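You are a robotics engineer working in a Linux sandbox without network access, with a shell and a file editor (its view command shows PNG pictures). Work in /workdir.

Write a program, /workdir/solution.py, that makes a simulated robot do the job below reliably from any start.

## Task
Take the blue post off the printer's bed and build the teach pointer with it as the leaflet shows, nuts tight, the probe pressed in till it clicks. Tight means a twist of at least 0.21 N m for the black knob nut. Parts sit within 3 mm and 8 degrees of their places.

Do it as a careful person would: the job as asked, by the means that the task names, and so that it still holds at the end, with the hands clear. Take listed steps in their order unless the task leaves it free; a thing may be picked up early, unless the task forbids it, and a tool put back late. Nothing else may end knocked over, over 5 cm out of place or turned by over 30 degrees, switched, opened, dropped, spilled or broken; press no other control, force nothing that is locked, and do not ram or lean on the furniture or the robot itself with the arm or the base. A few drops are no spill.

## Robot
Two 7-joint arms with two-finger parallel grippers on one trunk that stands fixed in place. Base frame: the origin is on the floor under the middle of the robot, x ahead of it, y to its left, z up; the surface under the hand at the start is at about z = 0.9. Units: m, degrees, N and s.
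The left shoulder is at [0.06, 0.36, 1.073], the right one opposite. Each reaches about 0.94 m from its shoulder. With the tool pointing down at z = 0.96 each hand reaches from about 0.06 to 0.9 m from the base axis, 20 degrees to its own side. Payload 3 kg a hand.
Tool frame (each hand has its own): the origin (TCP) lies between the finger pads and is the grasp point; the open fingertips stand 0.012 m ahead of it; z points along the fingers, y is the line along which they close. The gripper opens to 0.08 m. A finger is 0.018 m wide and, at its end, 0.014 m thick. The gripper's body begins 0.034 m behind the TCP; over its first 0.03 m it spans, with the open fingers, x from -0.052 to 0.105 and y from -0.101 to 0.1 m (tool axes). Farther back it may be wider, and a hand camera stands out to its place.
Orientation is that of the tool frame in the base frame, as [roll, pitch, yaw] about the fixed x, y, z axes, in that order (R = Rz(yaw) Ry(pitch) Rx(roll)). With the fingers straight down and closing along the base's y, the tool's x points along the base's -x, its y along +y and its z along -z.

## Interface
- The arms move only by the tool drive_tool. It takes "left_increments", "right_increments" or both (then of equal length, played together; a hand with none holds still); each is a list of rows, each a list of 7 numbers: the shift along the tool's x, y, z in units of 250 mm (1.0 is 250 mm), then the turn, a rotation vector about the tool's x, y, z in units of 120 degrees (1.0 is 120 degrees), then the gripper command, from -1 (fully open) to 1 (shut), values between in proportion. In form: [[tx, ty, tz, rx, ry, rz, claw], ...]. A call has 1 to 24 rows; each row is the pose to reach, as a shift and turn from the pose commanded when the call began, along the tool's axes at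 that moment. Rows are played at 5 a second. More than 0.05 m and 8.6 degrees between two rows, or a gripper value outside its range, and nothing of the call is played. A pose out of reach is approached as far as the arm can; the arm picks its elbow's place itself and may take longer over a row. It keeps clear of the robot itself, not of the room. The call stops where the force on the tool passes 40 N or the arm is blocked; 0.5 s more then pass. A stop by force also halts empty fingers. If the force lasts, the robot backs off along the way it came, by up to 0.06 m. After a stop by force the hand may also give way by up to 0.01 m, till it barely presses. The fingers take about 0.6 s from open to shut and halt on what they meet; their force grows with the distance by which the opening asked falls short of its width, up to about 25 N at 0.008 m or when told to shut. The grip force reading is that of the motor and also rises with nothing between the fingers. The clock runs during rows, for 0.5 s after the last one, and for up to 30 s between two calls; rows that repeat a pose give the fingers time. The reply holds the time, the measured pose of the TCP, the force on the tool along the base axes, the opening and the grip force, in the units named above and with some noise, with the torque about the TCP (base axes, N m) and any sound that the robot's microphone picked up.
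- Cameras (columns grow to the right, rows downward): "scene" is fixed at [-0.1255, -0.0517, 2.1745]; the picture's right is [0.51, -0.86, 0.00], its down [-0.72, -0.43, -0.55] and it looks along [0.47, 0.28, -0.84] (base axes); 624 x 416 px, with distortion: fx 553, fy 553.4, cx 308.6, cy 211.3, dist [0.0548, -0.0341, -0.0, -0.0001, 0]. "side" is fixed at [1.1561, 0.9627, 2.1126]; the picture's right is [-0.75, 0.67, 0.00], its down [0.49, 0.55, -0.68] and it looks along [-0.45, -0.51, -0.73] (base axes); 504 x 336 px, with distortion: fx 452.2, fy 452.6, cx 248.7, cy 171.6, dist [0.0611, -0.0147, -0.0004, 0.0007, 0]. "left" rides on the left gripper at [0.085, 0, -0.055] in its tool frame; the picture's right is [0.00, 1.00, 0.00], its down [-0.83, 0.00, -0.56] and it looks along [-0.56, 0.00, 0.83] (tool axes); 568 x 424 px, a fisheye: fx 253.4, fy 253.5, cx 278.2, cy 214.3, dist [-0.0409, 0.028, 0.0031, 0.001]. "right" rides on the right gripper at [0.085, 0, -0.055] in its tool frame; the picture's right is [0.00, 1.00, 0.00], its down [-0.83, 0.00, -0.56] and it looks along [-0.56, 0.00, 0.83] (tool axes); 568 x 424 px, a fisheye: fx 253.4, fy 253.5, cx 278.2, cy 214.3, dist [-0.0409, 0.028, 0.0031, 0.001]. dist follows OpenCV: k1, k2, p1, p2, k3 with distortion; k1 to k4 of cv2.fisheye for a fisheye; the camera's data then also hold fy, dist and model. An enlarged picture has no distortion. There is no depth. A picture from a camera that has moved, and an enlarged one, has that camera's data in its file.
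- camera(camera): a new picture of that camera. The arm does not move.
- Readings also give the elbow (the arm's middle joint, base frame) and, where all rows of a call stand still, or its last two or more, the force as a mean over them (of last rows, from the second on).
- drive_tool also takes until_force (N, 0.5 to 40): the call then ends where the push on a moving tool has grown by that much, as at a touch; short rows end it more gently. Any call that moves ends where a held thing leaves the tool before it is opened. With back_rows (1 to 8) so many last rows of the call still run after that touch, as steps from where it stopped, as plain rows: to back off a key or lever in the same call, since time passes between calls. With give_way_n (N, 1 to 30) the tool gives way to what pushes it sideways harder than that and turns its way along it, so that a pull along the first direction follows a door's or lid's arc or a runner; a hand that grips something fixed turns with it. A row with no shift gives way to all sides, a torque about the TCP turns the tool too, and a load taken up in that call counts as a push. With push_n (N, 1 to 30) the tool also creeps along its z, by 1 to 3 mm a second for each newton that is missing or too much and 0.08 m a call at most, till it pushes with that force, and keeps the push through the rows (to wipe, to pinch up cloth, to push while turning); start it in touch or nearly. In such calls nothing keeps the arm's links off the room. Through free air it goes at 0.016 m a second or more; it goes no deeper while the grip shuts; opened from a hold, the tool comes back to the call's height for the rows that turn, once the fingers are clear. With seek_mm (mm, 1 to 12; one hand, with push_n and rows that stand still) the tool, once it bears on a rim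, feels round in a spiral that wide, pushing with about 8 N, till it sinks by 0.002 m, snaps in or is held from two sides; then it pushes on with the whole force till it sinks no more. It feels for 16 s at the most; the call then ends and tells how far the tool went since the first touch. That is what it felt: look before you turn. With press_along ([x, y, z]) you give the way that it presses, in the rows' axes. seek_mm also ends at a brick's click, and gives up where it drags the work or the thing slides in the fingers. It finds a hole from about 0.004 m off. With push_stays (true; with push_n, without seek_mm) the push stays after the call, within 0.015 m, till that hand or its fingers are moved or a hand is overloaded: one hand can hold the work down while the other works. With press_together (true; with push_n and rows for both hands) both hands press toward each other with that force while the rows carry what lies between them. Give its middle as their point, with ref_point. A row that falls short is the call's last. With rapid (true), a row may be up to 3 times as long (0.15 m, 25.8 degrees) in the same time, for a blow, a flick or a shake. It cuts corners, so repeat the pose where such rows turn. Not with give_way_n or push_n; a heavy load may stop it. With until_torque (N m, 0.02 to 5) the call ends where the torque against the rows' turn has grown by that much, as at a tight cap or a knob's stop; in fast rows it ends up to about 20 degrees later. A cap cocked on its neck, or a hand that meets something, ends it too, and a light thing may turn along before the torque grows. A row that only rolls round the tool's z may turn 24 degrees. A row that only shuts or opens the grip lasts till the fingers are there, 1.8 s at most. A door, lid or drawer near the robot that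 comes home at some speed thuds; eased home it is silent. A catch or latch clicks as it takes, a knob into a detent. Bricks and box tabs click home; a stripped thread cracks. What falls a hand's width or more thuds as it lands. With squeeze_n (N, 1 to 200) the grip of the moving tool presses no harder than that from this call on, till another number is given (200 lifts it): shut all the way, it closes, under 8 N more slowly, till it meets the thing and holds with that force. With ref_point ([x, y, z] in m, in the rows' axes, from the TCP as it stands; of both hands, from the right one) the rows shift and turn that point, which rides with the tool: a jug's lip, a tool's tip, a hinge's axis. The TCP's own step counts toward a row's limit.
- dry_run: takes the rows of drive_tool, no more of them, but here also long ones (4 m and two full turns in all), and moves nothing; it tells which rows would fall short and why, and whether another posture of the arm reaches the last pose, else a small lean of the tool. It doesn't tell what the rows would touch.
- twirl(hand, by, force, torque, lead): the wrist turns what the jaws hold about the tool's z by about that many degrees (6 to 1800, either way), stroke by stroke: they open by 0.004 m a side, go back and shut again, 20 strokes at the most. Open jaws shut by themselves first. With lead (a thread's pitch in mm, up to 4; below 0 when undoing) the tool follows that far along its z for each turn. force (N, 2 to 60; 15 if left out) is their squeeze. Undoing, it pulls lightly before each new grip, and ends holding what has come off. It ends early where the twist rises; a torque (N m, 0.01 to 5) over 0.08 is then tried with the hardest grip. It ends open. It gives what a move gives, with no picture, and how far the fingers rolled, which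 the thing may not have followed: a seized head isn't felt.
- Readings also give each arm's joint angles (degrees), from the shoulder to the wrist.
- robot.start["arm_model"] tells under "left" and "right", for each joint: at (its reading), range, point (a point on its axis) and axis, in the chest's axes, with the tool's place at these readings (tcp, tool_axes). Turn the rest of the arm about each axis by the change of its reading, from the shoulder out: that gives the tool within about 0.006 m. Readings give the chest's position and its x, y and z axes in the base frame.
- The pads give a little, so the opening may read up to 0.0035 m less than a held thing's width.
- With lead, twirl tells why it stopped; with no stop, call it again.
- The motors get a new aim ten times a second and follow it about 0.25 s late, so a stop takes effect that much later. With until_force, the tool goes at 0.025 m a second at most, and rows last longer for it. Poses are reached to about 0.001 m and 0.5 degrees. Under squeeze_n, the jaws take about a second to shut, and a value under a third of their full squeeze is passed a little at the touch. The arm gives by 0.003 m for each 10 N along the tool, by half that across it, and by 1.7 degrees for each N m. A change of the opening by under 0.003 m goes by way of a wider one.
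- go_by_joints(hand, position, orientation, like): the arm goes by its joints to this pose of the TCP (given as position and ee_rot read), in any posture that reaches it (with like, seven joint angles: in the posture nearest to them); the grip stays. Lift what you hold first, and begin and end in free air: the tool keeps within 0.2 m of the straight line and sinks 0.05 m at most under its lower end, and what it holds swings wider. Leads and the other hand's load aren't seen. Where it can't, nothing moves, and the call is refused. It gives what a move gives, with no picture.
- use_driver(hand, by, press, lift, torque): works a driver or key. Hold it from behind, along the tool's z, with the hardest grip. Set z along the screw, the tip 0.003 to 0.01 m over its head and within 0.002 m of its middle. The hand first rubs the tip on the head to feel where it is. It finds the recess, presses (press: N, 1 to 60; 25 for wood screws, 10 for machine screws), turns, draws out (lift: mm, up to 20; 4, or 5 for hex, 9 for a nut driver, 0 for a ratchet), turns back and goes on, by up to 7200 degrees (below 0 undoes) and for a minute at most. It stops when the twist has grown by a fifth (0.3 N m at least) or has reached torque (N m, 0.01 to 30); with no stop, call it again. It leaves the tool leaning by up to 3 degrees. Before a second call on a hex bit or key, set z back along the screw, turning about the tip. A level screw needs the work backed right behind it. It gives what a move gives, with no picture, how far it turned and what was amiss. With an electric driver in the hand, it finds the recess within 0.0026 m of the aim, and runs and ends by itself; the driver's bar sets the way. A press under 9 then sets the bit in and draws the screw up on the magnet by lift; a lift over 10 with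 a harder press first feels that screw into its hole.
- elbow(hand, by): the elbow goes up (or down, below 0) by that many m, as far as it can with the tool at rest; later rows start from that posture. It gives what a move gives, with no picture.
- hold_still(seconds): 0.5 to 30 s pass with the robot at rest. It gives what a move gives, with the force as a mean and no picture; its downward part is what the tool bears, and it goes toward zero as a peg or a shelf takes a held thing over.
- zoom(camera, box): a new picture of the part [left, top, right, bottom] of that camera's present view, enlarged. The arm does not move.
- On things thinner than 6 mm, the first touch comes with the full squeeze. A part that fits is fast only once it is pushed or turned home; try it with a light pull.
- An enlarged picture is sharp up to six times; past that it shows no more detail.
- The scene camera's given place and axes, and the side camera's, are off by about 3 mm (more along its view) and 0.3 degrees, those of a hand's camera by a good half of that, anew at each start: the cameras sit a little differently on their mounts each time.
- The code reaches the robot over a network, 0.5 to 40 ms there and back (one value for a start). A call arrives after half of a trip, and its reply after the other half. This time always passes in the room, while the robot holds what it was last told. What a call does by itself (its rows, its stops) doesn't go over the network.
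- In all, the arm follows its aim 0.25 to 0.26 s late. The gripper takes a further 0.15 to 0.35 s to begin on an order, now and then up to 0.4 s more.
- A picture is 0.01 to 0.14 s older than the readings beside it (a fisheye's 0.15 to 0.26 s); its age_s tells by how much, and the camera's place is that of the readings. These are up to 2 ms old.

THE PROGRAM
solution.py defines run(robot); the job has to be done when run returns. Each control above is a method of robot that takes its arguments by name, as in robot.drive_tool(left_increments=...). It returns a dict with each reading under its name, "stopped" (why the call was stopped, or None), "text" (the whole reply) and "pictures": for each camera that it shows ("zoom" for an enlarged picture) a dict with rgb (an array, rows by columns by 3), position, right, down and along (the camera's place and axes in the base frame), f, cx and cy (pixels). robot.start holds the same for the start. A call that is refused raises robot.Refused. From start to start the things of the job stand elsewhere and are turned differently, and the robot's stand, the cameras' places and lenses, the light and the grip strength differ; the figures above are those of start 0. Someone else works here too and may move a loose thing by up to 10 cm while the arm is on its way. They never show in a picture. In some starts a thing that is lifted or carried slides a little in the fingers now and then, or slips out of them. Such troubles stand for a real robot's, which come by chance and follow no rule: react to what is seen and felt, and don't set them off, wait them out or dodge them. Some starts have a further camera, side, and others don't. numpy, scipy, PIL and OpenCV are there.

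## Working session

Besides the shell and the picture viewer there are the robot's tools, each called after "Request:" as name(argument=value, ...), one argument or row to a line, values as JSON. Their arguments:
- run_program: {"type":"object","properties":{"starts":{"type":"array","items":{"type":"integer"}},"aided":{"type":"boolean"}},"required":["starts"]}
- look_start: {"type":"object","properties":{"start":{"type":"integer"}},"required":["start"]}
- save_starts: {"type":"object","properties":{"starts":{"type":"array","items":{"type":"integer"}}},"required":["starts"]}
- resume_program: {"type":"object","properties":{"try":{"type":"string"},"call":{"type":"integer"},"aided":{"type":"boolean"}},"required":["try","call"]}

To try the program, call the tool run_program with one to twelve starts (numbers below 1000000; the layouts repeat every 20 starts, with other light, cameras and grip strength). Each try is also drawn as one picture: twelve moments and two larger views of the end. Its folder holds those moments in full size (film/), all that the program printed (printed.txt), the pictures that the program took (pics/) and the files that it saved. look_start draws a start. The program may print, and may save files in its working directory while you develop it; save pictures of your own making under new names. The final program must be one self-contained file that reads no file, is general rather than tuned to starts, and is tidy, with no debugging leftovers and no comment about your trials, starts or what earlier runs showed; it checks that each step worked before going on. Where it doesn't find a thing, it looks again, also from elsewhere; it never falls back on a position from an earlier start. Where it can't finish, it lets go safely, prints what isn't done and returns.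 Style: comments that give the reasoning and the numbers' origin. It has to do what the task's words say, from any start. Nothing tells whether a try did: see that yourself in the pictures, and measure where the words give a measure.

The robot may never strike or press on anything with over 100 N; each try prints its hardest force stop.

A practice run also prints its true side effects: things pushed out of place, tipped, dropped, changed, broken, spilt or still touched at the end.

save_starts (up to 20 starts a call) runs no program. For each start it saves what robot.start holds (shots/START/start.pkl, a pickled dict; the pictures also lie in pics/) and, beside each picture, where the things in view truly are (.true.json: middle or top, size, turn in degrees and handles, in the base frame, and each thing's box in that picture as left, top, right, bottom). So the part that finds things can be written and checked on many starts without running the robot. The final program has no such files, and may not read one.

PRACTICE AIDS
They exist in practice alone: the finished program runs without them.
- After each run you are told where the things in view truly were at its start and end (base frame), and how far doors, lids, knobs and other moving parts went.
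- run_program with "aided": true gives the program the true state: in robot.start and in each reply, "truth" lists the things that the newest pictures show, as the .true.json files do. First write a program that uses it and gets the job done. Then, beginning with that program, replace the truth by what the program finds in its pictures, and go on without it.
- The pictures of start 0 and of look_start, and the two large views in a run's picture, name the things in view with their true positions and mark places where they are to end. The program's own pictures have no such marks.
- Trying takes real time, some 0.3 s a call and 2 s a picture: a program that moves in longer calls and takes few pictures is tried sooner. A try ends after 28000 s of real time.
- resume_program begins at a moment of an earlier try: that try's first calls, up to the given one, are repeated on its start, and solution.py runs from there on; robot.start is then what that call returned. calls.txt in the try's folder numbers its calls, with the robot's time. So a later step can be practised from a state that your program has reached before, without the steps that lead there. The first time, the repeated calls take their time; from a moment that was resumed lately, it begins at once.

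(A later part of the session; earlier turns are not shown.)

```bash
cd /workdir; cat dev/show.py; cat dev/off.py; ls runs/040_start119 | head -30; cat runs/040_start119/printed.txt | tail -40
```

```text
exec(open('/workdir/dev/off.py').read())
run=sys.argv[1]; ims=[]
for k in sys.argv[2:]:
    v,C,B=state(run,int(k.rstrip('o')))
    th=([(v.load.solid,v.tool*v.held)] if v.load else [])+[(p.solid,p.pose) for p in B.parts if p.pose]
    im=small(ov(v,th if k.endswith('o') else []),420).copy(); cv2.putText(im,k,(4,16),0,.6,(255,255,0),2); ims.append(im)
save(ims,cols=min(3,len(ims)))
import sys,pickle,glob,json,time
sys.path.insert(0,'/workdir/dev')
from PIL import Image
for f in sorted(glob.glob('/workdir/src/*.py')): exec(compile(open(f).read(),f,'exec'))
np.set_printoptions(precision=2,suppress=True,linewidth=200)
class FakeRobot:
    def __init__(s,n): s.start=pickle.load(open(f'/workdir/shots/{n}/start.pkl','rb'))
def truths(n):
    T={}
    for f in glob.glob(f'/workdir/shots/{n}/pics/*.true.json'):
        for t in json.load(open(f))['things']:
            l=T.setdefault(t['name'],[])
            if not any(np.allclose(t['centre'],u['centre']) for u in l): l.append(t)
    return T
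from PIL import ImageDraw
class FA: pass
def loadv(f):
    d=pickle.load(open(f,'rb')); a=FA(); a.pose=Pose(*d['tool']); a.opening=d['opening']; a.mount=Pose(*d['mount']); a.side=d['side']
    v=View(d['picture'],a); v.poses=[Pose(*p) for p in d['poses']]; return v
def grid(v,O,U,V,ur,vr,px=1000,step=.02,gamma=1,proj=None):
    us=np.arange(ur[0],ur[1],1/px); vs=np.arange(vr[1],vr[0],-1/px)
    P=np.array(O)+us[None,:,None]*np.array(U)+vs[:,None,None]*np.array(V)
    uv=(proj or v.project)(P).astype(np.float32)
    im=cv2.remap(v.rgb if hasattr(v,'rgb') else v,uv[...,0],uv[...,1],cv2.INTER_CUBIC); im=(255*(im/255.)**gamma).astype(np.uint8)
    I=Image.fromarray(im); d=ImageDraw.Draw(I)
    for u in np.arange(np.ceil(ur[0]/step)*step,ur[1],step):
        c=(u-ur[0])*px; d.text((c+2,2),f'{u*1000:.0f}',fill=(255,255,0))
        for r in range(0,len(vs),4): d.point((c,r),fill=(255,0,255))
    for w in np.arange(np.ceil(vr[0]/step)*step,vr[1],step):
        c=(vr[1]-w)*px; d.text((2,c+2),f'{w*1000:.0f}',fill=(255,255,0))
        for r in range(0,len(us),4): d.point((r,c),fill=(255,0,255))
    return np.array(I)
def save(ims,f='/tmp/m.png',cols=None):
    cols=cols or len(ims); h=max(i.shape[0] for i in ims); w=max(i.shape[1] for i in ims); rows=-(-len(ims)//cols)
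    M=np.zeros((h*rows,w*cols,3),np.uint8)
    for k,i in enumerate(ims): M[k//cols*h:k//cols*h+i.shape[0],k%cols*w:k%cols*w+i.shape[1]]=i
    Image.fromarray(M).save(f)
def boxes(v,bs,O=Pose(),gamma=.5,scale=1):
    im=(255*(v.rgb/255.)**gamma).astype(np.uint8); im=cv2.resize(im,None,fx=scale,fy=scale,interpolation=cv2.INTER_CUBIC)
    cols=[(255,0,255),(0,255,255),(0,255,0),(255,255,0),(255,0,0),(0,90,255)]
    for k,(lo,hi) in enumerate(bs):
        b=np.array([lo,hi])*MM
        for ax in range(3):
            for i in (0,1):
                for j in (0,1):
                    P=np.zeros((60,3)); P[:,ax]=np.linspace(b[0,ax],b[1,ax],60); P[:,(ax+1)%3]=b[i,(ax+1)%3]; P[:,(ax+2)%3]=b[j,(ax+2)%3]
                    ok=(v.tool*v.arm.mount).inv()(O(P))[:,2]>.02
                    for u in (v.project(O(P))[ok]+.5)*scale-.5:
                        if np.abs(u).max()<5000: cv2.circle(im,(int(u[0]*16),int(u[1]*16)),10,cols[k%6],-1,cv2.LINE_AA,4)
    return im
log=lambda *a:None
def setarm(arm,q,opening):
    _,_,p,R=arm.chain.forward(q[None]); t=Pose(p[0],R[0]); arm.reply=dict(arm.reply)
    arm.reply[arm.side+'_position']=t.p; arm.reply[arm.side+'_ee_rot']=Rotation.from_matrix(t.R).as_euler('xyz',degrees=True)
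    arm.reply[arm.side+'_joint angles']=np.degrees(q); arm.reply[arm.side+'_gripper_width']=opening; arm.aim=t
def state(run,k):
    n=int(run.split('start')[1])%20; f=f'/workdir/runs/{run}/v{k:03d}.pkl'
    d=pickle.load(open(f,'rb')); C=Crew(FakeRobot(n)); B=C.bench
    B.tray,B.stand,B.leaflet,B.bed=[p and Pose(*p) for p in d['bench']]
    for p,x in zip(B.parts,d['parts']): p.pose=x and Pose(*x)
    v=loadv(f); v.d=d; v.held=d['held'] and Pose(*d['held']); v.load=None if d['load'] is None else B.parts[d['load']]
    return v,C,B
def ov(v,things,gamma=.8,scale=1,others=()):
    im=(255*(v.rgb/255.)**gamma).astype(np.uint8); im=cv2.resize(im,None,fx=scale,fy=scale,interpolation=cv2.INTER_CUBIC)
    cols=[(255,0,255),(0,255,0),(0,255,255),(255,255,0),(255,0,0),(0,90,255)]
    for k,(s,p) in enumerate(things):
        for u in (v.outline(s,p,others)[1]+.5)*scale-.5: cv2.circle(im,(int(u[0]*16),int(u[1]*16)),14,cols[k%6],-1,cv2.LINE_AA,4)
    return im
def small(im,h=400): return cv2.resize(im,None,fx=h/im.shape[0],fy=h/im.shape[0],interpolation=cv2.INTER_AREA)
calls.txt
film
film.png
log.txt
pics
printed.txt
solution.py
v001.pkl
v002.pkl
v003.pkl
v004.pkl
v005.pkl
v006.pkl
v007.pkl
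v008.pkl
v009.pkl
v010.pkl
v011.pkl
v012.pkl
v013.pkl
v014.pkl
v015.pkl
v016.pkl
v017.pkl
v018.pkl
v019.pkl
v020.pkl
v021.pkl
v022.pkl
v023.pkl
Trouble: the blue post does not go on
Trouble: the blue post does not go on
Trouble: the blue post does not go on
Trouble: the blue post does not go on
Trouble: the blue post does not go on
Trouble: the blue post does not go on
Trouble: the blue post does not go on
Trouble: the blue post does not go on
Not done: the blue post is not built in; the yoke is not built in; the knob nut is not built in; the knob nut is not built in; the collar is not built in; the cap is not built in; the probe is not built in; the guard is not built in
```

```bash
cd /workdir; cat src/70_find.py
```

```text
# ---------------------------------------------------------------- finding things

FLAT = spread(8, 8, 0, 0, 0, 5)                 # for what stands flat on a known floor
ON_FLOOR = spread(5, 5, 1, 3, 3, 20)            # for a part at rest, seen from one side
ANYHOW = spread(5, 5, 5, 12, 12, 20)            # for a part seen from two sides
IN_HAND = spread(2, 1, 2, 2, 8, 2)              # along the tool's axes: it can slide and turn between the pads
ON_STUD = spread(3, 3, 0.3)
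ON_SEAT = spread(0.7, 0.7, 0.7, 1, 1, 2)
GOOD, SOUND, FAIR = 0.55, 0.43, 0.35            # shares of a thing's edges that match the pictures


def likeness(part, view, point):
    """How much each pixel looks like the part. A grey one has to stand out from the floor as well."""
    return np.float32(part.coloured(view.hsv) * (view.stands_out(point) if isinstance(part.colour, tuple) else 1))


def colour_match(part, pose, views, others, around=True):
    """1 where all that the part would cover in the pictures has its colour, and a band round that is unlike it."""
    sums = np.zeros((2, 2))
    for view in views:
        inner, near, far = (view.covered([(part.solid, pose)], margin * MM) for margin in (0, 2, 7))
        inner &= ~view.covered(others, 2 * MM, np.linalg.norm(pose(part.solid.middle) - view.eye))
        band = far & ~near & ~view.covered(others, 2 * MM)
        sums += [(part.coloured(view.hsv)[inner].sum(), inner.sum()), (likeness(part, view, pose.p)[band].sum(), band.sum())]
    inside, outside = sums[:, 0] / np.maximum(sums[:, 1], 30)
    return min(inside / 0.7, 1) * min(1.25 - outside * around, 1)


def every_way_up(part, middle):
    """Poses round a middle, some 20 degrees apart."""
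    turns = [turn('z', yaw) @ turn('y', tilt) @ turn('z', spin)
             for tilt in range(0, 91 if part.solid is YOKE else 181, 18)
             for yaw in np.linspace(0, 360, int(19 * np.sin(np.radians(tilt))) + 1, endpoint=False)
             for spin in (range(0, 180, 18) if part.solid is YOKE else [0])]
    return [Pose(middle - R @ part.solid.skin.mean(0), R) for R in turns]


class Finder:
    def __init__(self, crew):
        self.crew, self.bench = crew, crew.bench
        self.decoys = []            # (solid, place) of what looked like a part from afar and was none

    def bring_camera(self, points, earlier, distance, elevations=(55, 70, 40, 85, 25), apart=45, arms=None):
        """Go to where little is in the way of the points, apart (degrees) from the earlier views. Gives the arm."""
        middle = bounds(points).mean(0)
        radius = min(np.linalg.norm(points - middle, axis=1).max(), 45 * MM)

        def options(distance, apart, space):
            arm = space.arm
            for (rank, elevation), yaw in itertools.product(enumerate(elevations), range(0, 360, 30)):
                tool = arm.viewpoint(middle, distance, yaw, elevation)
                sight = unit(tool(arm.mount.p) - middle)
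                if all(angle_between(sight, view.eye - middle) >= apart for view in earlier):
                    clear = space.tree.query(middle + np.outer(np.linspace(radius + 15 * MM, distance, 20), sight))[0].min()
                    hidden = hand_hides(tool.inv()(points), arm.mount.p, arm.opening).mean()
                    yield 0.25 * rank + 5 * max(1 - clear / radius, 0) + 8 * hidden, [(tool, arm.opening)]

        for least, farther in itertools.product((apart, apart / 3), (1, 1.2, 1.45)):
            way = self.crew.easiest(functools.partial(options, farther * distance, least), ROOM_TO_LOOK, arms)
            if way:
                self.crew.travel(way)
                way.arm.settle()
                return way.arm
        raise NoView(f'no camera gets a view of {np.round(middle, 2)}')

    def look_at(self, points, *where, **how):
        return self.bring_camera(points, *where, **how).zoom(points)

    # ------------------------------------------------------------ the fixtures and the cameras

    def find_bench(self):
        """From over the table's near edge one picture shows the tray, the stand, the leaflet and the printer."""
        bench, (left, right) = self.bench, self.crew.arms
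        for arm in (right, left):
            arm.move(tool_pose((0.36, arm.aim.p[1], TABLE + 0.43)), pace=30 * MM)
        right.move(self.crew.waiting_place(right), pace=40 * MM)
        for x, y in [(0.36, 0.05), (0.4, -0.1), (0.4, 0.2), (0.3, 0.0)]:
            left.move(tool_pose((x, y, TABLE + 0.38)), pace=30 * MM)
            left.settle()
            views = [left.look()]
            self.centre_on_fingers(views[0])

            def near(solid, place, reach, step):
                return best_fit(views, solid, [place.spun(yaw) for yaw in range(-20, 21, 4)], reach, step, FLAT, tries=3)

            shares = np.zeros(4)
            shares[0], bench.tray = near(TRAY, upright((0.45, 0, TABLE)), 0.2, 8 * MM)
            shares[1], bench.stand = near(STAND, bench.tray.raised(TRAY_FLOOR * MM), 0.04, 3 * MM)
            shares[2], bench.leaflet = near(LEAFLET, bench.tray * Pose((0, 0.32, 0)), 0.06, 4 * MM)
            shares[3], bench.bed = near(BED, bench.tray * Pose((0.36, 0, 0)), 0.06, 4 * MM)
            log('bench', shares, bench.tray, bench.stand, bench.leaflet, bench.bed)
            if shares.min() > 0.2 and shares[1] > GOOD:
                self.crew.working = Way(0, left, [(left.aim, left.opening)], left.joints)
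                return
        raise Trouble('the tray, the stand, the leaflet or the printer was not found')

    def centre_on_fingers(self, view):
        """Correct the camera's place on the hand by where it sees its own open fingers."""
        share, pose = best_fit([view], SEAMS, [view.tool], 6 * MM, 1.5 * MM, spread(5, 5, 5), axes=view.tool.R)
        if share > GOOD:
            view.arm.mount = pose.inv() * view.tool * view.arm.mount

    def calibrate(self, arm):
        """Correct the camera's aim, too: seen from two sides, the stand has to come out at the same place."""
        bench, views = self.bench, []
        for _ in range(2):
            views.append(self.look_at(bench.stand(STAND.corners), views, 0.24, (55, 65, 45), apart=55, arms=[arm]))
        fingers = arm.look()
        for _ in range(3):
            self.centre_on_fingers(fingers)
            share, bench.stand = fit(views, STAND, bench.stand, FLAT, 4 * MM, mount_unsure=spread(0, 0, 0, 0.3, 0.3, 0.3))
        log('calibrated', arm.side, share, bench.stand, arm.mount)
        if share < FAIR:
            raise Trouble('the stand does not look as it should')

    def measure_tray(self, views):
        """The rim's many close lines leave a fit unsure by 3 mm, so the stand tells more, provided it is in its place."""
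        bench = self.bench
        by_stand = bench.stand * Pose(-np.array([*STAND_PLACE, TRAY_FLOOR]) * MM)
        share, by_stand = fit(views, TRAY, by_stand, spread(0.05, 0.05, 0, 0, 0, 0.01))
        free_share, free = fit(views, TRAY, bench.tray, FLAT, 6 * MM)
        bench.tray = by_stand if share > 0.6 * free_share and np.linalg.norm(free.p - by_stand.p) < 8 * MM else free
        log('tray', share, free_share, bench.tray)

    def find_post_on_bed(self, post):
        """Gives whether it is there."""
        bench, views = self.bench, []
        for distance in (0.36, 0.3, 0.33, 0.3):
            volume = bench.bed(lattice([-85, 85], [-85, 85], [BED_TOP, BED_TOP + 140]) * MM)
            views.append(self.look_at(volume, views[-1:], distance, (35, 25, 45), apart=20))
            on_bed, bench.bed = best_fit(views, BED, [bench.bed.spun(yaw) for yaw in (-6, -3, 0, 3, 6)], 0.03, 3 * MM, FLAT)
            spots = bench.bed(at_height(lattice([-48, 0, 48], [-48, 0, 48]), BED_TOP) * MM)
            share, pose = self.match(post, views, [upright(spot) for spot in spots], 27 * MM, spread(5, 5, 0.5))
            if share < SOUND:
                lying = [post.resting(spot, yaw, post.rests[1]) for spot in spots for yaw in range(0, 360, 15)]
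                share, pose = self.match(post, views, lying, 27 * MM, ON_FLOOR, tries=5)
            log('bed', on_bed, bench.bed, share, pose)
            if share > SOUND and len(views) > 1:
                post.pose, post.doubtful = self.spin(post, views, pose)[1], False
                return True
        return False

    # ------------------------------------------------------------ matching a part

    def match(self, part, views, starts, reach, unsure, step=3 * MM, tries=2, axes=np.eye(3)):
        """The best fit of a part at rest: (share, pose), the share cut down where the colour is wrong or it could not lie so."""
        others = self.bench.things(part)
        found = [(share * (1 if self.bench.can_rest(part, pose) else 0.3), pose)
                 for share, pose in fits(views, part.solid, starts, reach, step, unsure, others, axes, tries=tries)]
        share, pose = max(found, key=lambda item: item[0])
        return share * colour_match(part, pose, views, others), pose

    def spin(self, part, views, pose):
        """Find how a part that is nearly round is turned about its axis."""
        starts = [pose.spun(spin) for spin in range(0, part.period, 6)]
        return self.match(part, views, starts, 1.5 * MM, spread(1, 1, 0.5, 0.5, 0.5, 5), 1.5 * MM, 4, pose.R)

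    def settled(self, part, pose):
        """A part that is all but flat on the floor is flat on it."""
        middle = pose(part.solid.middle)
        for tilt, up in ((0, UP), (180, -UP)):
            R = swing(pose.axis, up) @ pose.R
            flat = Pose(np.r_[middle[:2], self.bench.floor(middle)] - np.r_[(R @ part.solid.middle)[:2], (part.solid.skin @ R[2]).min()], R)
            if abs(pose.tilt - tilt) < 4.5 and abs(flat(part.solid.middle)[2] - middle[2]) < 1.8 * MM:
                return flat
        return pose

    # ------------------------------------------------------------ from afar

    def survey(self, earlier=()):
        """Pictures from high up that together cover the tray and the table round it; from other sides than earlier ones."""
        views = []
        for y in (0.23, 0.03, -0.17, -0.37):
            tiles = [self.bench.tray(lattice(np.linspace(-0.105, 0.105, 5) + x, np.linspace(-0.115, 0.115, 5) + y, [0])) for x in (-0.045, 0.135)]
            arm = self.bring_camera(np.vstack(tiles), earlier[len(views):][:1], 0.3, (73, 62, 85), apart=25)
            views += [arm.zoom(tile, 0) for tile in tiles]
        return views

    def spots(self, part, views):
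        """Places on the floor where the pictures show something like the part that is not yet known: (how much so, place)."""
        step, bench = 5 * MM, self.bench
        xs, ys = np.arange(-0.16, 0.26, step), np.arange(-0.47, 0.36, step)
        cells = bench.tray(at_height(lattice(xs, ys), 14 * MM))
        seen, alike, edged = np.zeros((3, len(cells)))

        def blurred(values):
            return cv2.GaussianBlur(values.reshape(len(xs), len(ys), -1), (0, 0), 0.4 * part.solid.radius / step).reshape(values.shape)

        for view in views:
            shown = view.shows(cells) & bench.in_the_open(cells, view.eye)
            u, v = np.round(view.project(cells[shown])).astype(int).T
            free = ~view.covered(bench.things(part), 3 * MM)[v, u]
            seen[shown] += free
            alike[shown] += free * likeness(part, view, bench.tray.p)[v, u]
            edges = np.zeros((len(cells), 12))
            edges[shown] = (free * view.response(step * view.pixels_per_metre(bench.tray.p))[:, v, u]).T
            edged += np.sort(blurred(edges), 1)[:, :6].mean(1)
        heat = blurred(alike / np.maximum(seen, 1)) * self.nearness(part, cells)
        if isinstance(part.colour, tuple):
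            # Much is grey. Unlike a strip of table or a shadow, a part has edges in all directions.
            heat *= np.sqrt(edged / np.maximum(blurred(seen), 0.5))
        spots = []
        while len(spots) < 7 and heat.max() > 0.04:
            spot = cells[heat.argmax()]
            spots.append((heat.max(), np.r_[spot[:2], bench.floor(spot)]))
            heat[np.linalg.norm(cells - spot, axis=1) < part.solid.radius + 12 * MM] = 0
        return [(value / spots[0][0], spot) for value, spot in spots]

    def nearness(self, part, points):
        """How likely places are for a part: less so away from the tray, and not at all where a decoy is."""
        outside = np.maximum(np.abs(self.bench.tray.inv()(points)[..., :2]) - np.array(TRAY_INSIDE) * MM, 0)
        likely = np.exp(-(outside ** 2).sum(-1) / 0.2 ** 2)
        for solid, place in self.decoys:
            likely = likely * ((solid is not part.solid) | (np.linalg.norm((points - place)[..., :2], axis=-1) > 20 * MM))
        return likely

    def hints(self, part):
        """Where the part is kept on the tray, and where it would be had it fallen toward its seat."""
        homes = {YOKE: [(*np.mean(YOKE_RESTS, 0), REST_TOP)], PROBE: [(*PROBE_CUP, TRAY_FLOOR)]}.get(part.solid, [])
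        return ([self.bench.tray * Pose(np.array(home) * MM) for home in homes]
                + [seat.raised(up) for seat in self.bench.seats(part) for up in (0, 8 * MM) if part is self.bench.due])

    def candidates(self, part, views):
        """What may be the part in the survey's pictures: (score, pose), best first."""
        found = [self.match(part, views, [hint], 6 * MM, ON_FLOOR, 2 * MM) for hint in self.hints(part)]
        spots = self.spots(part, views)
        for tilts, (heat, spot) in itertools.product([part.rests[:1], part.rests[1:]], spots):
            if max([score for score, _ in found], default=0) > GOOD:
                break
            seeing = [view for view in views if view.shows(spot[None]).all()]
            headings = range(0, 180, 10) if part.solid is YOKE else [0]
            starts = [part.resting(spot, yaw, tilt) for tilt in tilts for yaw in (range(0, 360, 20) if tilt % 180 else headings)]
            if starts and seeing:
                share, pose = self.match(part, seeing, starts, 0.6 * part.solid.radius + 12 * MM, ON_FLOOR, tries=3)
                if 15 < part.period != 180:
                    share, pose = self.spin(part, seeing, pose)
                found.append((share * self.nearness(part, pose(part.solid.middle)) * heat ** 0.5 * (1 if pose.tilt < 20 else 0.85), pose))
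        return sorted([item for item in found if item[0] > 0.15], key=lambda item: -item[0])

    def take_stock(self, views, *without):
        """Bring the places of the loose parts up to date; those with a colour of their own first."""
        loose = [part for part in self.bench.parts if part not in (*without, *self.bench.built)]
        for part in sorted(loose, key=lambda part: (isinstance(part.colour, tuple), -part.solid.radius)):
            known, part.pose = part.pose, None
            if known and self.match(part, views, [known], 0, spread(1, 1, 1))[0] > FAIR:
                part.pose = known
                continue
            score, pose = (self.candidates(part, views) or [(0, None)])[0]
            # What was measured from close by is given up only for a clear find elsewhere.
            part.pose = known if known and not part.doubtful and score < GOOD else pose and self.settled(part, pose)
            part.doubtful = score < GOOD or pose.tilt > 4.5
            log('stock', part.name, score, part.pose)

    # ------------------------------------------------------------ from close by

    def measure(self, part, guess, trusted):
        """Look from two sides at where the part seems to be. Gives whether it is there, and if so keeps its pose."""
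        part.pose, views = guess, []
        try:
            for _ in range(2):
                views.append(self.look_at(guess(part.solid.corners), views, 0.17 + part.solid.radius))
        except NoView:
            return False
        finally:
            part.pose = None
        step = max(part.solid.radius / 12, 2 * MM)
        share, pose = self.match(part, views, [guess], 4 * step, ANYHOW, step)
        if share < GOOD or not trusted:
            other = self.match(part, views, every_way_up(part, self.middle_of_colour(part, views, guess)), 3 * step, ANYHOW, step, 8)
            share, pose = max((share, pose), other, key=lambda found: found[0])
            if 15 < part.period != 180:
                share, pose = self.spin(part, views, pose)
        log('measured', part.name, share, pose)
        if share > SOUND:
            part.pose, part.doubtful = self.settled(part, pose), False
        return share > SOUND

    def middle_of_colour(self, part, views, guess):
        """The middle of the space near the guess in which all the views show something like the part."""
        middle, radius = guess(part.solid.middle), part.solid.radius
        cells = middle + lattice(*[np.linspace(-1.5, 1.5, 25) * radius] * 3)
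        weight = np.exp(-((cells - middle) ** 2).sum(1) / (1.5 * radius) ** 2) * (cells[:, 2] > TABLE)
        for view in views:
            weight *= sample(likeness(part, view, middle)[..., None], view.project(cells))[:, 0] ** 2 + 1e-4
        return weight @ cells / weight.sum()

    def locate(self, part):
        """Find the part: on its seat, where it is thought to be, else anywhere on the bench."""
        guess = part.pose
        for seat in self.bench.seats(part) if part is self.bench.due else ():
            if not guess or np.linalg.norm((guess.p - seat.p)[:2]) < 10 * MM:
                part.pose = guess or seat
                if self.confirm_seated(part):
                    return
        part.pose = guess
        if guess and self.measure(part, guess, True):
            return
        views = []
        for _ in range(2):
            views = self.survey(views)
            self.take_stock(views, part)
            for _, pose in self.candidates(part, views)[:3]:
                place = pose(part.solid.middle)
                if self.nearness(part, place) and self.measure(part, pose, False):
                    return
                self.decoys.append((part.solid, place))
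        self.decoys.clear()
        raise Trouble(f'the {part.name} was not found')

    def check_from_hover(self, part, arm, unsure=None):
        """Measure the part once more, with the hand just short of it."""
        arm.settle()
        flat = min(part.pose.tilt, 180 - part.pose.tilt) < 0.01
        unsure = unsure if unsure is not None else FLAT if flat else ON_FLOOR
        share, pose = self.match(part, [arm.zoom(part.pose(part.solid.corners))], [part.pose], 8 * MM, unsure, 2 * MM)
        log('hover', part.name, share, pose, (pose.p - part.pose.p) / MM)
        if share < FAIR:
            part.doubtful = True
            raise Trouble(f'the {part.name} is not where it was')
        part.pose = pose

    def check_in_hand(self, arm, also=np.zeros((0, 3))):
        """Measure how the load sits in the fingers. Gives the picture, which shows the points also, too."""
        arm.settle()
        part, tool = arm.load, arm.pose
        view = arm.zoom(np.vstack([tool(arm.held(part.solid.corners)), also]), 4 * MM)
        pads = tool * Pose(PAD.mean(0))

        def swung(angles, reach, step, tries):
            starts = [pads * Pose(R=turn('y', angle)) * pads.inv() * tool * arm.held for angle in angles]
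            return best_fit([view], part.solid, starts, reach, step, IN_HAND, self.bench.things(), tool.R, pads.p, tries)

        share, pose = swung([0], 3 * MM, 1.5 * MM, 1)
        if share < GOOD or part.solid is YOKE:
            # Another pose has to match clearly better than the one expected.
            other = swung(range(-96, 97, 4), 10 * MM, 2 * MM, 5)
            share, pose = other if other[0] > share + 0.05 else (share, pose)
        log('in hand', part.name, share, pose, arm.held.step_to(tool.inv() * pose) * [1e3, 1e3, 1e3, 57, 57, 57])
        if share < FAIR:
            raise Trouble(f'the {part.name} is not to be made out in the fingers')
        arm.held = tool.inv() * pose
        return view

    # ------------------------------------------------------------ what is built

    def shows_seated(self, part, views):
        """Whether the pictures show the part on its seat. Its guide centres it, so it is its height that is in doubt."""
        bench, before = self.bench, part.pose
        seat = min(bench.seats(part), key=lambda seat: np.linalg.norm(seat.p - before.p))
        starts = [before, upright(np.r_[seat.p[:2], before.p[2] if part.solid is NUT else seat.p[2]], before.yaw)]
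        share, part.pose = max((fit(views, part.solid, start, ON_SEAT, 3 * MM, bench.things(part)) for start in starts),
                               key=lambda found: found[0])
        share *= colour_match(part, part.pose, views, bench.things(part), around=False)
        log('seated', part.name, share, part.pose)
        seated = share > FAIR and bench.seat_of(part) is not None
        part.pose, part.doubtful = upright(starts[1].p, part.pose.yaw) if seated else before, not seated
        return seated

    def confirm_seated(self, part):
        """The same from up to three sides."""
        views = []
        for _ in range(3):
            views.append(self.look_at(part.pose(part.solid.corners), views, 0.17 + part.solid.radius, (40, 55, 25, 70)))
            if self.shows_seated(part, views[-2:]):
                return True
        return False

    def check_assembly(self):
        """Measure the stand anew, and take from the list of built parts those last ones that are not on their seats."""
        bench, views = self.bench, []
        for _ in range(2):
            views.append(self.look_at(bench.stand(STAND.corners), views, 0.24, (45, 55, 35, 65)))
        for wide in (1, 3):
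            share, pose = best_fit(views, STAND, [bench.stand.spun(yaw) for yaw in range(-12 * wide, 12 * wide + 1, 3)],
                                   18 * MM * wide, 3 * MM, FLAT, bench.things()[3:], tries=2 * wide)
            log('stand', share, pose)
            if share > FAIR:
                bench.move_stand(pose)
                break
        else:
            raise Trouble('the stand is not to be made out')
        while bench.built and not self.confirm_seated(bench.built[-1]):
            bench.built.pop().doubtful = True
```

```bash
cd /workdir; export OMP_NUM_THREADS=1; python dev/show.py 040_start119 25o 26o 33o 34o 35o 36
```

```text
(no output)
```

View /tmp/m.png

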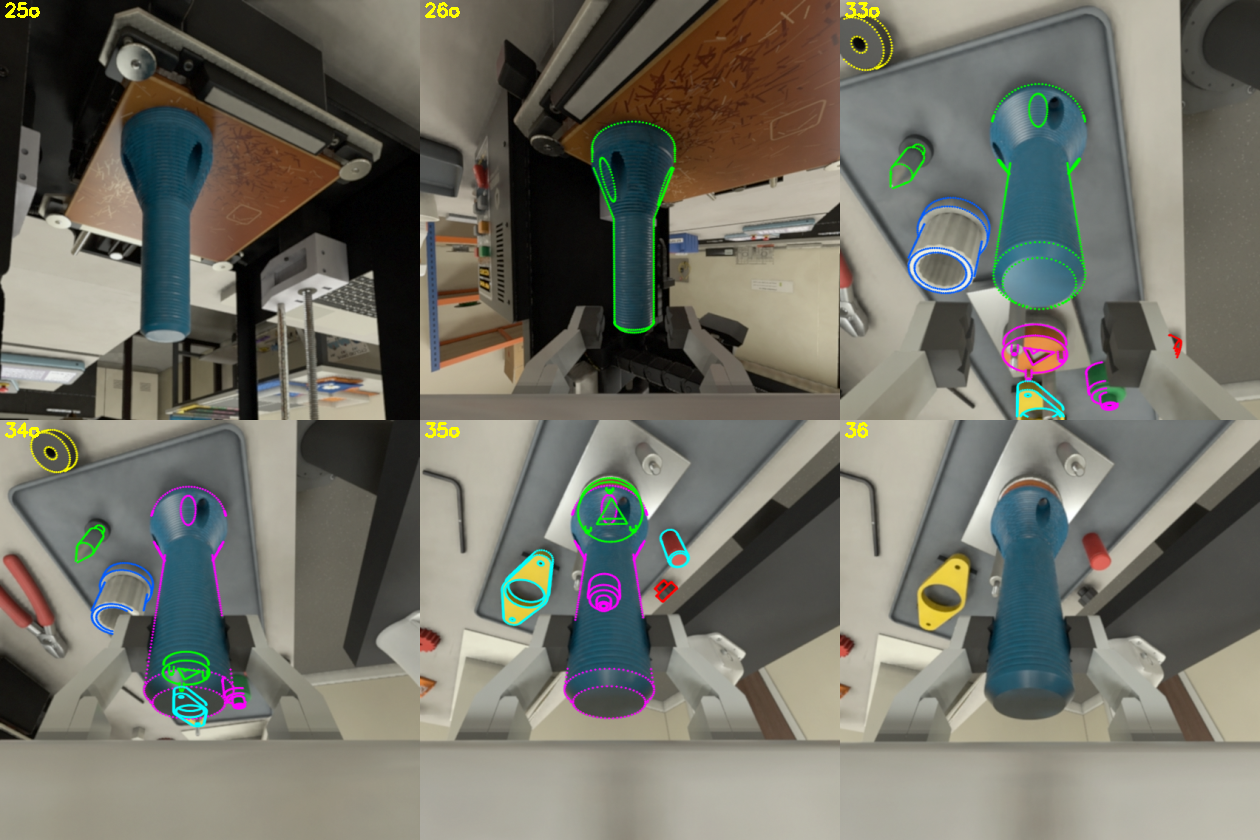

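```bash
cd /workdir; cat src/30_vision.py
```

```text
# ---------------------------------------------------------------- the hand, as boxes in the tool frame

WIDEST = 80 * MM
BULK = np.array([
    [(-21, -102, -100), (21, 102, -34)], [(-52, -22, -92), (-21, 22, -52)],      # the body and its cable box
    [(70, -20, -88), (106, 20, -48)], [(21, -8, -104), (75, 8, -68)],            # the camera and its stalk
    [(-45, -30, -290), (45, 30, -100)], [(-30, -45, -290), (30, 45, -100)],      # the wrist
    [(10, 10, -150), (66, 66, -115)]]) * MM


def finger_boxes(opening):
    """Low and high corners of the fingers, which get thicker toward the body."""
    w = opening / 2 / MM
    finger = [[(-9.5, w, -9), (9.5, w + 14.5, 12)], [(-10.5, w + 7, -22), (10.5, w + 22, -9)],
              [(-12, w + 12, -34), (12, w + 28, -22)]]
    mirrored = [[(low[0], -high[1], low[2]), (high[0], -low[1], high[2])] for low, high in finger]
    return np.array(finger + mirrored) * MM


def hand_hides(points, eye, opening):
    """Which points the fingers or the gripper's body hide from the eye (all in the tool frame)."""
    return np.any([np.less(*crossing(box, points, eye)) for box in [*finger_boxes(opening), BULK[0]]], 0)


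# Where the dark pads meet the light fingers when these are wide open: a mark to calibrate a hand's camera on.
SEAMS = Solid(Lines(*[[(9, side * 50.05, -4), (9, side * 50.05, 8)] for side in (1, -1)],
                    *[[(8, side * 48.55, -5.7), (-8, side * 48.55, -5.7)] for side in (1, -1)], spacing=0.5 * MM))


# ---------------------------------------------------------------- pictures

WEAK_EDGE = 2.0                     # grey levels a pixel; the grain of a smoothed picture stays below it


def to_pixels(picture, points):
    """Pixels of points given along the camera's right, down and viewing axes."""
    flat = points[..., :2]
    if picture.get('model') == 'fisheye':
        theta = np.arctan2(np.linalg.norm(flat, axis=-1), points[..., 2])
        bent = theta * np.polyval([*picture['dist'][3::-1], 1], theta ** 2)
        flat = unit(flat) * bent[..., None]
    else:
        flat = flat / np.maximum(points[..., 2:], 1e-4)
    return flat * [picture['f'], picture.get('fy', picture['f'])] + [picture['cx'], picture['cy']]


def sample(image, uv):
    """The image's values at any array of pixels."""
    flat = np.asarray(uv, np.float32).reshape(-1, 2)
    padded = np.zeros(((len(flat) // 1024 + 1) * 1024, 2), np.float32)
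    padded[:len(flat)] = flat
    values = cv2.remap(image, padded.reshape(-1, 1024, 2), None, cv2.INTER_LINEAR, borderMode=cv2.BORDER_REPLICATE)
    return values.reshape(len(padded), -1)[:len(flat)].reshape(*uv.shape[:-1], image.shape[2])


class View:
    """A hand camera's picture. Its place is the tool's reading times the arm's (calibrated) mount."""

    def __init__(self, picture, arm):
        self.picture, self.arm = picture, arm
        self.tool, self.opening = arm.pose, arm.opening
        self.rgb = np.ascontiguousarray(picture['rgb'])
        self.size = np.array(self.rgb.shape[1::-1])
        # The square root evens out the contrast of dark and bright things.
        self.image = cv2.GaussianBlur(16 * np.sqrt(self.rgb.astype(np.float32)), (0, 0), 1.0)
        self.hsv = cv2.cvtColor((self.image / 16) ** 2 / 255, cv2.COLOR_RGB2HSV)
        self.blur, self.responses = None, None

    @property
    def eye(self):
        return self.tool(self.arm.mount.p)

    def project(self, points, mount=None):
        return to_pixels(self.picture, (self.tool * (mount or self.arm.mount)).inv()(points))

    def pixels_per_metre(self, point):
        return self.picture['f'] / np.linalg.norm(point - self.eye)

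    def shows(self, points, others=()):
        """Which points are in the picture and neither behind the hand nor behind the others (solid, pose)."""
        in_tool = self.tool.inv()(points)
        uv = self.project(points)
        # The fisheye's picture is a disc that ends some 63 degrees off its axis.
        shown = (unit(self.arm.mount.inv()(in_tool))[:, 2] > 0.47) & ((uv > 4) & (uv < self.size - 5)).all(1)
        shown &= ~hand_hides(in_tool, self.arm.mount.p, self.opening)
        for solid, pose in others:
            shown[shown] = ~solid.hides(pose.inv()(points[shown]), pose.inv()(self.eye))
        return shown

    def stands_out(self, point):
        """How much each pixel differs in brightness (0 to 1) from the 9 cm round it, at the distance of point."""
        grey = (255 * self.hsv[..., 2]).astype(np.uint8)
        around = cv2.medianBlur(grey, min(int(0.09 * self.pixels_per_metre(point)), 200) | 1)
        return np.minimum(2.5 * np.abs(np.log((grey + 5.0) / (around + 5.0))), 1)

    def covered(self, things, margin, within=np.inf):
        """Which pixels the things (solid, pose) cover, as far as they are within that distance, with a margin round them."""
        mask = np.zeros(self.size[::-1], bool)
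        for solid, pose in things:
            skin = pose(solid.skin)
            uv = np.round(self.project(skin[np.linalg.norm(skin - self.eye, axis=1) < within])).astype(int)
            u, v = uv[((uv >= 0) & (uv < self.size)).all(1)].T
            if len(u):
                dots = np.ones(mask.shape, np.uint8)
                dots[v, u] = 0
                # Grown till the gaps in the skin close, then shrunk back.
                scale = self.pixels_per_metre(pose(solid.middle))
                grown = cv2.distanceTransform(dots, cv2.DIST_L2, 5) < (SKIN_SPACING + margin) * scale
                mask |= cv2.distanceTransform(np.uint8(grown), cv2.DIST_L2, 5) > SKIN_SPACING * scale
        return mask

    def outline(self, solid, pose, others=()):
        """The solid's visible edge points (own frame), their pixels and their normals in the picture."""
        points, directions = solid.edges(pose.inv()(self.eye))
        if solid is not SEAMS:
            shown = self.shows(pose(points), [(solid, pose), *others])
            points, directions = points[shown], directions[shown]
        uv = self.project(pose(points))
        along = unit(self.project(pose(points + 0.1 * MM * directions)) - uv)
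        return points, uv, along[:, ::-1] * [-1, 1]

    def nearest_edges(self, uv, normals, reach):
        """How far along each normal (pixels, within reach) the likeliest edge lies, and its strength."""
        steps = np.arange(-np.ceil(reach) - 1, np.ceil(reach) + 1.01, 0.5)
        along = normals[:, ::-1] * [-1, 1]
        lines = uv[:, None] + steps[:, None] * normals[:, None]
        profile = sum(sample(self.image, lines + k * along[:, None]) for k in (-2, 0, 2)) / 3
        slope = np.linalg.norm(profile[:, 2:] - profile[:, :-2], axis=2)
        before, here, after, steps = slope[:, :-2], slope[:, 1:-1], slope[:, 2:], steps[2:-2]
        merit = np.where((here > before) & (here >= after), np.sqrt(here) * np.exp(-0.5 * (steps / (0.6 * reach)) ** 2), 0)
        best = np.arange(len(uv)), merit.argmax(1)
        bend = np.minimum(before[best] - 2 * here[best] + after[best], -1e-6)
        offsets = steps[best[1]] + np.clip(0.25 * (before[best] - after[best]) / bend, -0.25, 0.25)
        # An edge that runs across the model's is another thing's.
        found = uv + offsets[:, None] * normals
        dn, dt = (np.linalg.norm(sample(self.image, found + d) - sample(self.image, found - d), axis=1) for d in (normals, along))
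        return offsets, np.where((merit[best] > 0) & (dt < 0.45 * dn), here[best], 0)

    def response(self, blur):
        """For 12 edge directions: how clearly such an edge passes each pixel (0 to 1), blurred by that much."""
        blur = max(1, int(round(blur)))
        if self.blur is None or not 0.75 < blur / self.blur < 1.35:
            gx, gy = (cv2.Sobel(self.image, cv2.CV_32F, dx, 1 - dx, scale=0.125) for dx in (1, 0))
            xx, yy, xy = (gx * gx).sum(2), (gy * gy).sum(2), (gx * gy).sum(2)
            strength = np.hypot(xx - yy, 2 * xy)
            strength /= strength + WEAK_EDGE ** 2
            direction = 0.5 * np.arctan2(2 * xy, xx - yy)
            disc = cv2.getStructuringElement(cv2.MORPH_ELLIPSE, (blur | 1, blur | 1))
            self.blur, self.responses = blur, np.array([
                cv2.GaussianBlur(cv2.dilate(strength * np.abs(np.cos(direction - k * np.pi / 12)) ** 16, disc), (0, 0), blur / 2)
                for k in range(12)], np.float32)
            self.responses[:, [0, -1]] = self.responses[:, :, [0, -1]] = 0
        return self.responses


# ---------------------------------------------------------------- fitting a solid to pictures

def spread(x=0.0, y=0.0, z=0.0, about_x=0.0, about_y=0.0, about_z=0.0):
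    """How unsure a pose is along three axes (mm) and about them (degrees)."""
    return np.r_[np.array([x, y, z]) * MM, np.radians([about_x, about_y, about_z])]


def sweep(views, solid, starts, reach, step, others, directions):
    """Slide each start pose in the directions, within reach, to where most edges show. Gives (score, pose), best first."""
    line = np.arange(-round(reach / step), round(reach / step) + 1) * step
    shifts = lattice(*[line] * len(directions)) @ directions
    results = []
    for start in starts:
        total, count = np.zeros(len(shifts)), 0
        for view in views:
            points, _, normals = view.outline(solid, start, others)
            every = len(points) // 160 + 1
            uv = np.clip(np.round(view.project(start(points[::every]) + shifts[:, None])), 0, view.size - 1).astype(int)
            bins = np.round(np.arctan2(normals[::every, 1], normals[::every, 0]) * 12 / np.pi).astype(int) % 12
            response = view.response(step * view.pixels_per_metre(start.p))
            total += every * response[bins, uv[..., 1], uv[..., 0]].sum(1)
            count += len(points)
        results.append((total.max() / max(count, 40), start.shifted(shifts[total.argmax()])))
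    return sorted(results, key=lambda result: -result[0])


def fit(views, solid, pose, unsure, reach=2 * MM, others=(), axes=np.eye(3), pivot=None, mount_unsure=spread()):
    """Pull the solid's edges onto those in the pictures. Gives the share of edges that match, and the pose.

    unsure counts along the axes, through the pivot or else the solid's middle. With mount_unsure, the mount of
    the camera that took the pictures is corrected along with the pose.
    """
    middle = pose(solid.middle)
    frame = Pose(middle if pivot is None else pivot, axes)
    in_frame, mounts = frame.inv() * pose, [view.arm.mount for view in views]
    unsure = np.r_[unsure, mount_unsure]
    free = np.flatnonzero(unsure)
    change = np.zeros(12)
    for reach in np.r_[np.geomspace(reach, 0.5 * MM, 6), 0.4 * MM, 0.4 * MM]:
        trials = change + np.eye(12)[free] * 1e-6
        slopes, gaps, trust, matched = [], [], [], []
        for view, mount in zip(views, mounts):
            points, uv, normals = view.outline(solid, pose, others)
            if len(points) < 8:
                continue
            scale = view.pixels_per_metre(middle)
            offsets, strength = view.nearest_edges(uv, normals, max(2.0, reach * scale))
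            moved = np.array([view.project(frame.nudged(t[:6])(in_frame(points)), mount.nudged(t[6:])) for t in trials])
            slopes.append(((moved - uv) * normals).sum(2).T / 1e-6 / scale)
            gaps.append(offsets / scale)
            trust.append(np.where(strength > WEAK_EDGE / 2, strength / (strength + WEAK_EDGE), 0))
            matched.append((strength > WEAK_EDGE / 2) & (np.abs(offsets) < max(1.0, 0.3 * MM * scale)))
        if not gaps:
            return 0.0, pose
        slopes, gaps, trust = np.vstack(slopes), np.concatenate(gaps), np.concatenate(trust)
        step = np.zeros(len(free))
        for _ in range(8):
            # Neighbouring edge points err together, so each counts as no better than 1 mm.
            weighted = slopes.T * trust / (1 + ((gaps - slopes @ step) / (reach / 3)) ** 2) / MM ** 2
            step = np.linalg.solve(weighted @ slopes + np.diag(unsure[free] ** -2.0),
                                   weighted @ gaps - change[free] / unsure[free] ** 2)
        change[free] += step
        pose = frame.nudged(change[:6]) * in_frame
        for view, mount in zip(views, mounts):
            view.arm.mount = mount.nudged(change[6:])
    return float(np.concatenate(matched).mean()), pose


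def fits(views, solid, starts, reach, step, unsure, others=(), axes=np.eye(3), pivot=None, tries=2):
    """Sweep along the most unsure axes, then fit the most promising starts. Gives (share, pose) for each."""
    swept = sweep(views, solid, starts, reach, step, others, axes.T[unsure[:3] == unsure[:3].max()])
    return [fit(views, solid, pose, unsure, 1.2 * step, others, axes, pivot) for _, pose in swept[:tries]]


def best_fit(*arguments, **options):
    return max(fits(*arguments, **options), key=lambda found: found[0])
```

```bash
cd /workdir; cat src/10_geom.py
```

```text
import functools
import heapq
import itertools
import warnings
from collections import Counter, namedtuple

import cv2
import numpy as np
from scipy.spatial import cKDTree
from scipy.spatial.transform import Rotation

MM = 0.001
UP = np.array([0.0, 0.0, 1.0])


class Trouble(Exception):
    """A step did not work out."""


class NoView(Trouble):
    """No camera can be brought to see a place."""


# ---------------------------------------------------------------- frames

@functools.lru_cache(4096)
def turn(axis, degrees):
    return Rotation.from_euler(axis, degrees, degrees=True).as_matrix()


def from_rotvec(radians):
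    return Rotation.from_rotvec(radians).as_matrix()


def unit(v):
    v = np.asarray(v, float)
    return v / np.maximum(np.linalg.norm(v, axis=-1, keepdims=True), 1e-12)


def wrap(degrees, period=360.0):
    return (degrees + period / 2) % period - period / 2


def heading(v):
    return float(np.degrees(np.arctan2(v[1], v[0])))


def angle_between(a, b):
    return float(np.degrees(np.arccos(np.clip(unit(a) @ unit(b), -1, 1))))


def swing(a, b):
    """The smallest rotation that takes direction a to direction b."""
    return from_rotvec(unit(np.cross(a, b)) * np.radians(angle_between(a, b)))


class Pose:
    """A rigid placement. a * b chains two of them; a(points) carries points out of a's frame."""

    def __init__(self, p=(0, 0, 0), R=np.eye(3)):
        self.p = np.array(p, float)
        self.R = np.array(R, float)

    def __mul__(self, other):
        return Pose(self(other.p), self.R @ other.R)

    def __call__(self, points):
        return np.asarray(points, float) @ self.R.T + self.p

    def inv(self):
        return Pose(-self.R.T @ self.p, self.R.T)

    def shifted(self, by):
        return Pose(self.p + by, self.R)

    def raised(self, by):
        return self.shifted(by * UP)

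    def backed(self, by):
        """Drawn back along its own z."""
        return self.shifted(-by * self.axis)

    def spun(self, degrees):
        """Turned about its own z."""
        return Pose(self.p, self.R @ turn('z', degrees))

    def nudged(self, step):
        """Moved by a small shift and rotation vector along its own axes."""
        return self * Pose(step[:3], from_rotvec(step[3:]))

    def step_to(self, other):
        rel = self.inv() * other
        return np.r_[rel.p, Rotation.from_matrix(rel.R).as_rotvec()]

    @property
    def axis(self):
        return self.R[:, 2]

    @property
    def yaw(self):
        return heading(swing(self.axis, UP) @ self.R[:, 0])

    @property
    def tilt(self):
        return angle_between(self.axis, UP)


def upright(p, yaw=0.0):
    return Pose(p, turn('z', yaw))


# ---------------------------------------------------------------- solids
# A solid gives its edges, to be matched with pictures, and its skin, to keep the hands off it.

EDGE_SPACING, SKIN_SPACING = 1.5 * MM, 3 * MM


def ring(radius, count, at=(0, 0), phase=0.0):
    a = np.radians(phase) + np.arange(count) * 2 * np.pi / count
    return np.c_[at[0] + radius * np.cos(a), at[1] + radius * np.sin(a)]


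def at_height(flat, z):
    return np.c_[flat, np.broadcast_to(z, len(flat))]


def lattice(*lines):
    return np.stack(np.meshgrid(*lines, indexing='ij'), -1).reshape(-1, len(lines))


def spaced(first, last, spacing):
    return np.linspace(first, last, int(abs(last - first) / spacing) + 2)


def block_skin(block, spacing):
    """Points all over the faces of a block given by its low and high corner."""
    lines = [spaced(low, high, spacing) for low, high in zip(*block)]
    return np.vstack([lattice(*lines[:k], lines[k][[0, -1]], *lines[k + 1:]) for k in range(3)])


def along_segments(starts, ends, spacing):
    """Points and directions spread over straight edges, off their very ends."""
    points, directions = [np.zeros((0, 3))], [np.zeros((0, 3))]
    for a, b in zip(starts, ends):
        count = max(1, int(np.linalg.norm(b - a) / spacing))
        points.append(a + np.outer((np.arange(count) + 0.5) / count, b - a))
        directions.append(np.tile(unit(b - a), (count, 1)))
    return np.vstack(points), np.vstack(directions)


class Lines:
    """Mere lines through the given corners (mm). They can be seen, but hide nothing."""
    raster = None

    def __init__(self, *paths, spacing=EDGE_SPACING):
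        paths = [np.array(path, float) * MM for path in paths]
        self.lines = along_segments(np.vstack([p[:-1] for p in paths]), np.vstack([p[1:] for p in paths]), spacing)
        self.skin = self.lines[0]

    def edges(self, eye):
        return self.lines


class Body:
    """A piece made from a flat section, which is kept as a raster to test points against."""
    CELL = 0.2 * MM

    def rasterise(self, outline, holes=()):
        self.corner = outline.min(0) - 4 * self.CELL
        columns, rows = ((outline.max(0) - self.corner) / self.CELL).astype(int) + 5
        raster = np.zeros((rows, columns), np.uint8)
        for polygon, value in [(outline, 1)] + [(hole, 0) for hole in holes]:
            cv2.fillPoly(raster, [np.round((polygon - self.corner) / self.CELL).astype(np.int32)], value)
        # Shaved a little, so that an edge does not hide itself.
        self.raster = cv2.erode(raster, np.ones((5, 5), np.uint8)).astype(bool)

    def in_section(self, u, v):
        rows, columns = self.raster.shape
        i = np.clip(np.round((u - self.corner[0]) / self.CELL), 0, columns - 1).astype(int)
        j = np.clip(np.round((v - self.corner[1]) / self.CELL), 0, rows - 1).astype(int)
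        return self.raster[j, i]


class Lathe(Body):
    """A turned body. profile: (radius, height) in mm; a third entry of 0 marks a rim too soft to show."""

    def __init__(self, profile, at=(0, 0)):
        self.at = np.array([at[0], at[1], 0.0]) * MM
        self.profile = np.array([p[:2] for p in profile], float) * MM
        self.rims = [rz for rz, p in zip(self.profile, profile) if rz[0] > 0.5 * MM and len(p) == 2]
        section = self.profile.copy()
        section[section[:, 0] == 0, 0] = -1 * MM
        self.rasterise(section)
        corners = at_height(self.profile, 0)
        section = np.vstack([corners, along_segments(corners, np.roll(corners, -1, 0), SKIN_SPACING)[0]])
        self.skin = self.at + np.vstack([at_height(ring(r, 4 + 4 * int(1.6 * r / SKIN_SPACING)), z) for r, z, _ in section])

    def inside(self, points):
        q = points - self.at
        return self.in_section(np.hypot(q[..., 0], q[..., 1]), q[..., 2])

    def edges(self, eye):
        points, directions = [], []
        for radius, z in self.rims:
            circle = ring(1.0, int(np.clip(2 * np.pi * radius / EDGE_SPACING, 16, 90)))
            points.append(at_height(circle * radius, z))
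            directions.append(at_height(circle[:, ::-1] * [-1, 1], 0))
        # The outline of each cone or cylinder: where its surface normal is square to the line of sight.
        eye = eye - self.at
        reach, bearing = np.hypot(eye[0], eye[1]), np.arctan2(eye[1], eye[0])
        starts, ends = [], []
        for (r0, z0), (r1, z1) in zip(self.profile[:-1], self.profile[1:]):
            if z1 - z0 < 2 * MM:
                continue
            cosine = (r0 + (r1 - r0) / (z1 - z0) * (eye[2] - z0)) / max(reach, 1e-9)
            if abs(cosine) < 0.98:
                for a in (bearing + np.arccos(cosine), bearing - np.arccos(cosine)):
                    starts.append(np.array([r0 * np.cos(a), r0 * np.sin(a), z0]))
                    ends.append(np.array([r1 * np.cos(a), r1 * np.sin(a), z1]))
        sides = along_segments(starts, ends, EDGE_SPACING)
        return np.vstack(points + [sides[0]]) + self.at, np.vstack(directions + [sides[1]])


class Prism(Body):
    """An outline with holes (mm), drawn up between two heights. Only the named faces' edges are used."""

    def __init__(self, outline, low, high, holes=(), faces=('top', 'bottom')):
        loops = [np.array(loop, float) * MM for loop in [outline, *holes]]
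        self.low, self.high = low * MM, high * MM
        self.rasterise(loops[0], loops[1:])
        starts, ends = np.vstack(loops), np.vstack([np.roll(loop, -1, 0) for loop in loops])
        rim, directions = along_segments(at_height(starts, 0), at_height(ends, 0), EDGE_SPACING)
        heights = [{'top': self.high, 'bottom': self.low}[face] for face in faces]
        self.lines = (np.reshape([rim + z * UP for z in heights], (-1, 3)), np.tile(directions, (len(heights), 1)))
        face = lattice(*[spaced(a, b, SKIN_SPACING) for a, b in zip(starts.min(0), starts.max(0))])
        face = face[self.in_section(*face.T)]
        self.skin = np.vstack([rim[::2] + z * UP for z in spaced(self.low, self.high, SKIN_SPACING)]
                              + [at_height(face, z) for z in (self.low, self.high)])

    def inside(self, points):
        z = points[..., 2]
        return (z > self.low + 0.3 * MM) & (z < self.high - 0.3 * MM) & self.in_section(points[..., 0], points[..., 1])

    def edges(self, eye):
        return self.lines


def bounds(points):
    return np.array([points.min(0), points.max(0)])


class Solid:
    """Pieces joined into one thing. Its frame has z along its axis and the origin under its foot."""

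    def __init__(self, *pieces):
        self.pieces = pieces
        self.bodies = [(piece, bounds(piece.skin)) for piece in pieces if piece.raster is not None]
        self.skin = np.vstack([piece.skin for piece in pieces])
        self.sparse_skin = self.skin[np.unique(np.round(self.skin / (7 * MM)), axis=0, return_index=True)[1]]
        self.box = bounds(self.skin)
        self.middle, self.corners = self.box.mean(0), lattice(*self.box.T)
        self.radius = np.linalg.norm(self.skin - self.middle, axis=1).max()

    def edges(self, eye):
        found = [piece.edges(eye) for piece in self.pieces]
        return np.vstack([f[0] for f in found]), np.vstack([f[1] for f in found])

    def contains(self, points):
        return np.any([piece.inside(points) for piece, _ in self.bodies], 0)

    def hides(self, points, eye):
        """Which of the points this solid hides from the eye (all in its own frame)."""
        hidden = np.zeros(len(points), bool)
        for piece, box in self.bodies:
            enter, leave = crossing(box, points, eye)
            i = np.flatnonzero((leave > enter) & ~hidden)
            t = enter[i, None] + (leave - enter)[i, None] * np.linspace(0, 1, 40) ** 1.5
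            hidden[i] = piece.inside(points[i, None] + t[..., None] * (eye - points[i, None])).any(1)
        return hidden


def crossing(box, points, eye):
    """Where the way from each point to the eye enters and leaves a box, as fractions of that way."""
    rays = eye - points
    rays[np.abs(rays) < 1e-9] = 1e-9
    t = (box[:, None] - points) / rays
    return np.maximum(t.min(0).max(1), 0), np.minimum(t.max(0).min(1), 1)
```

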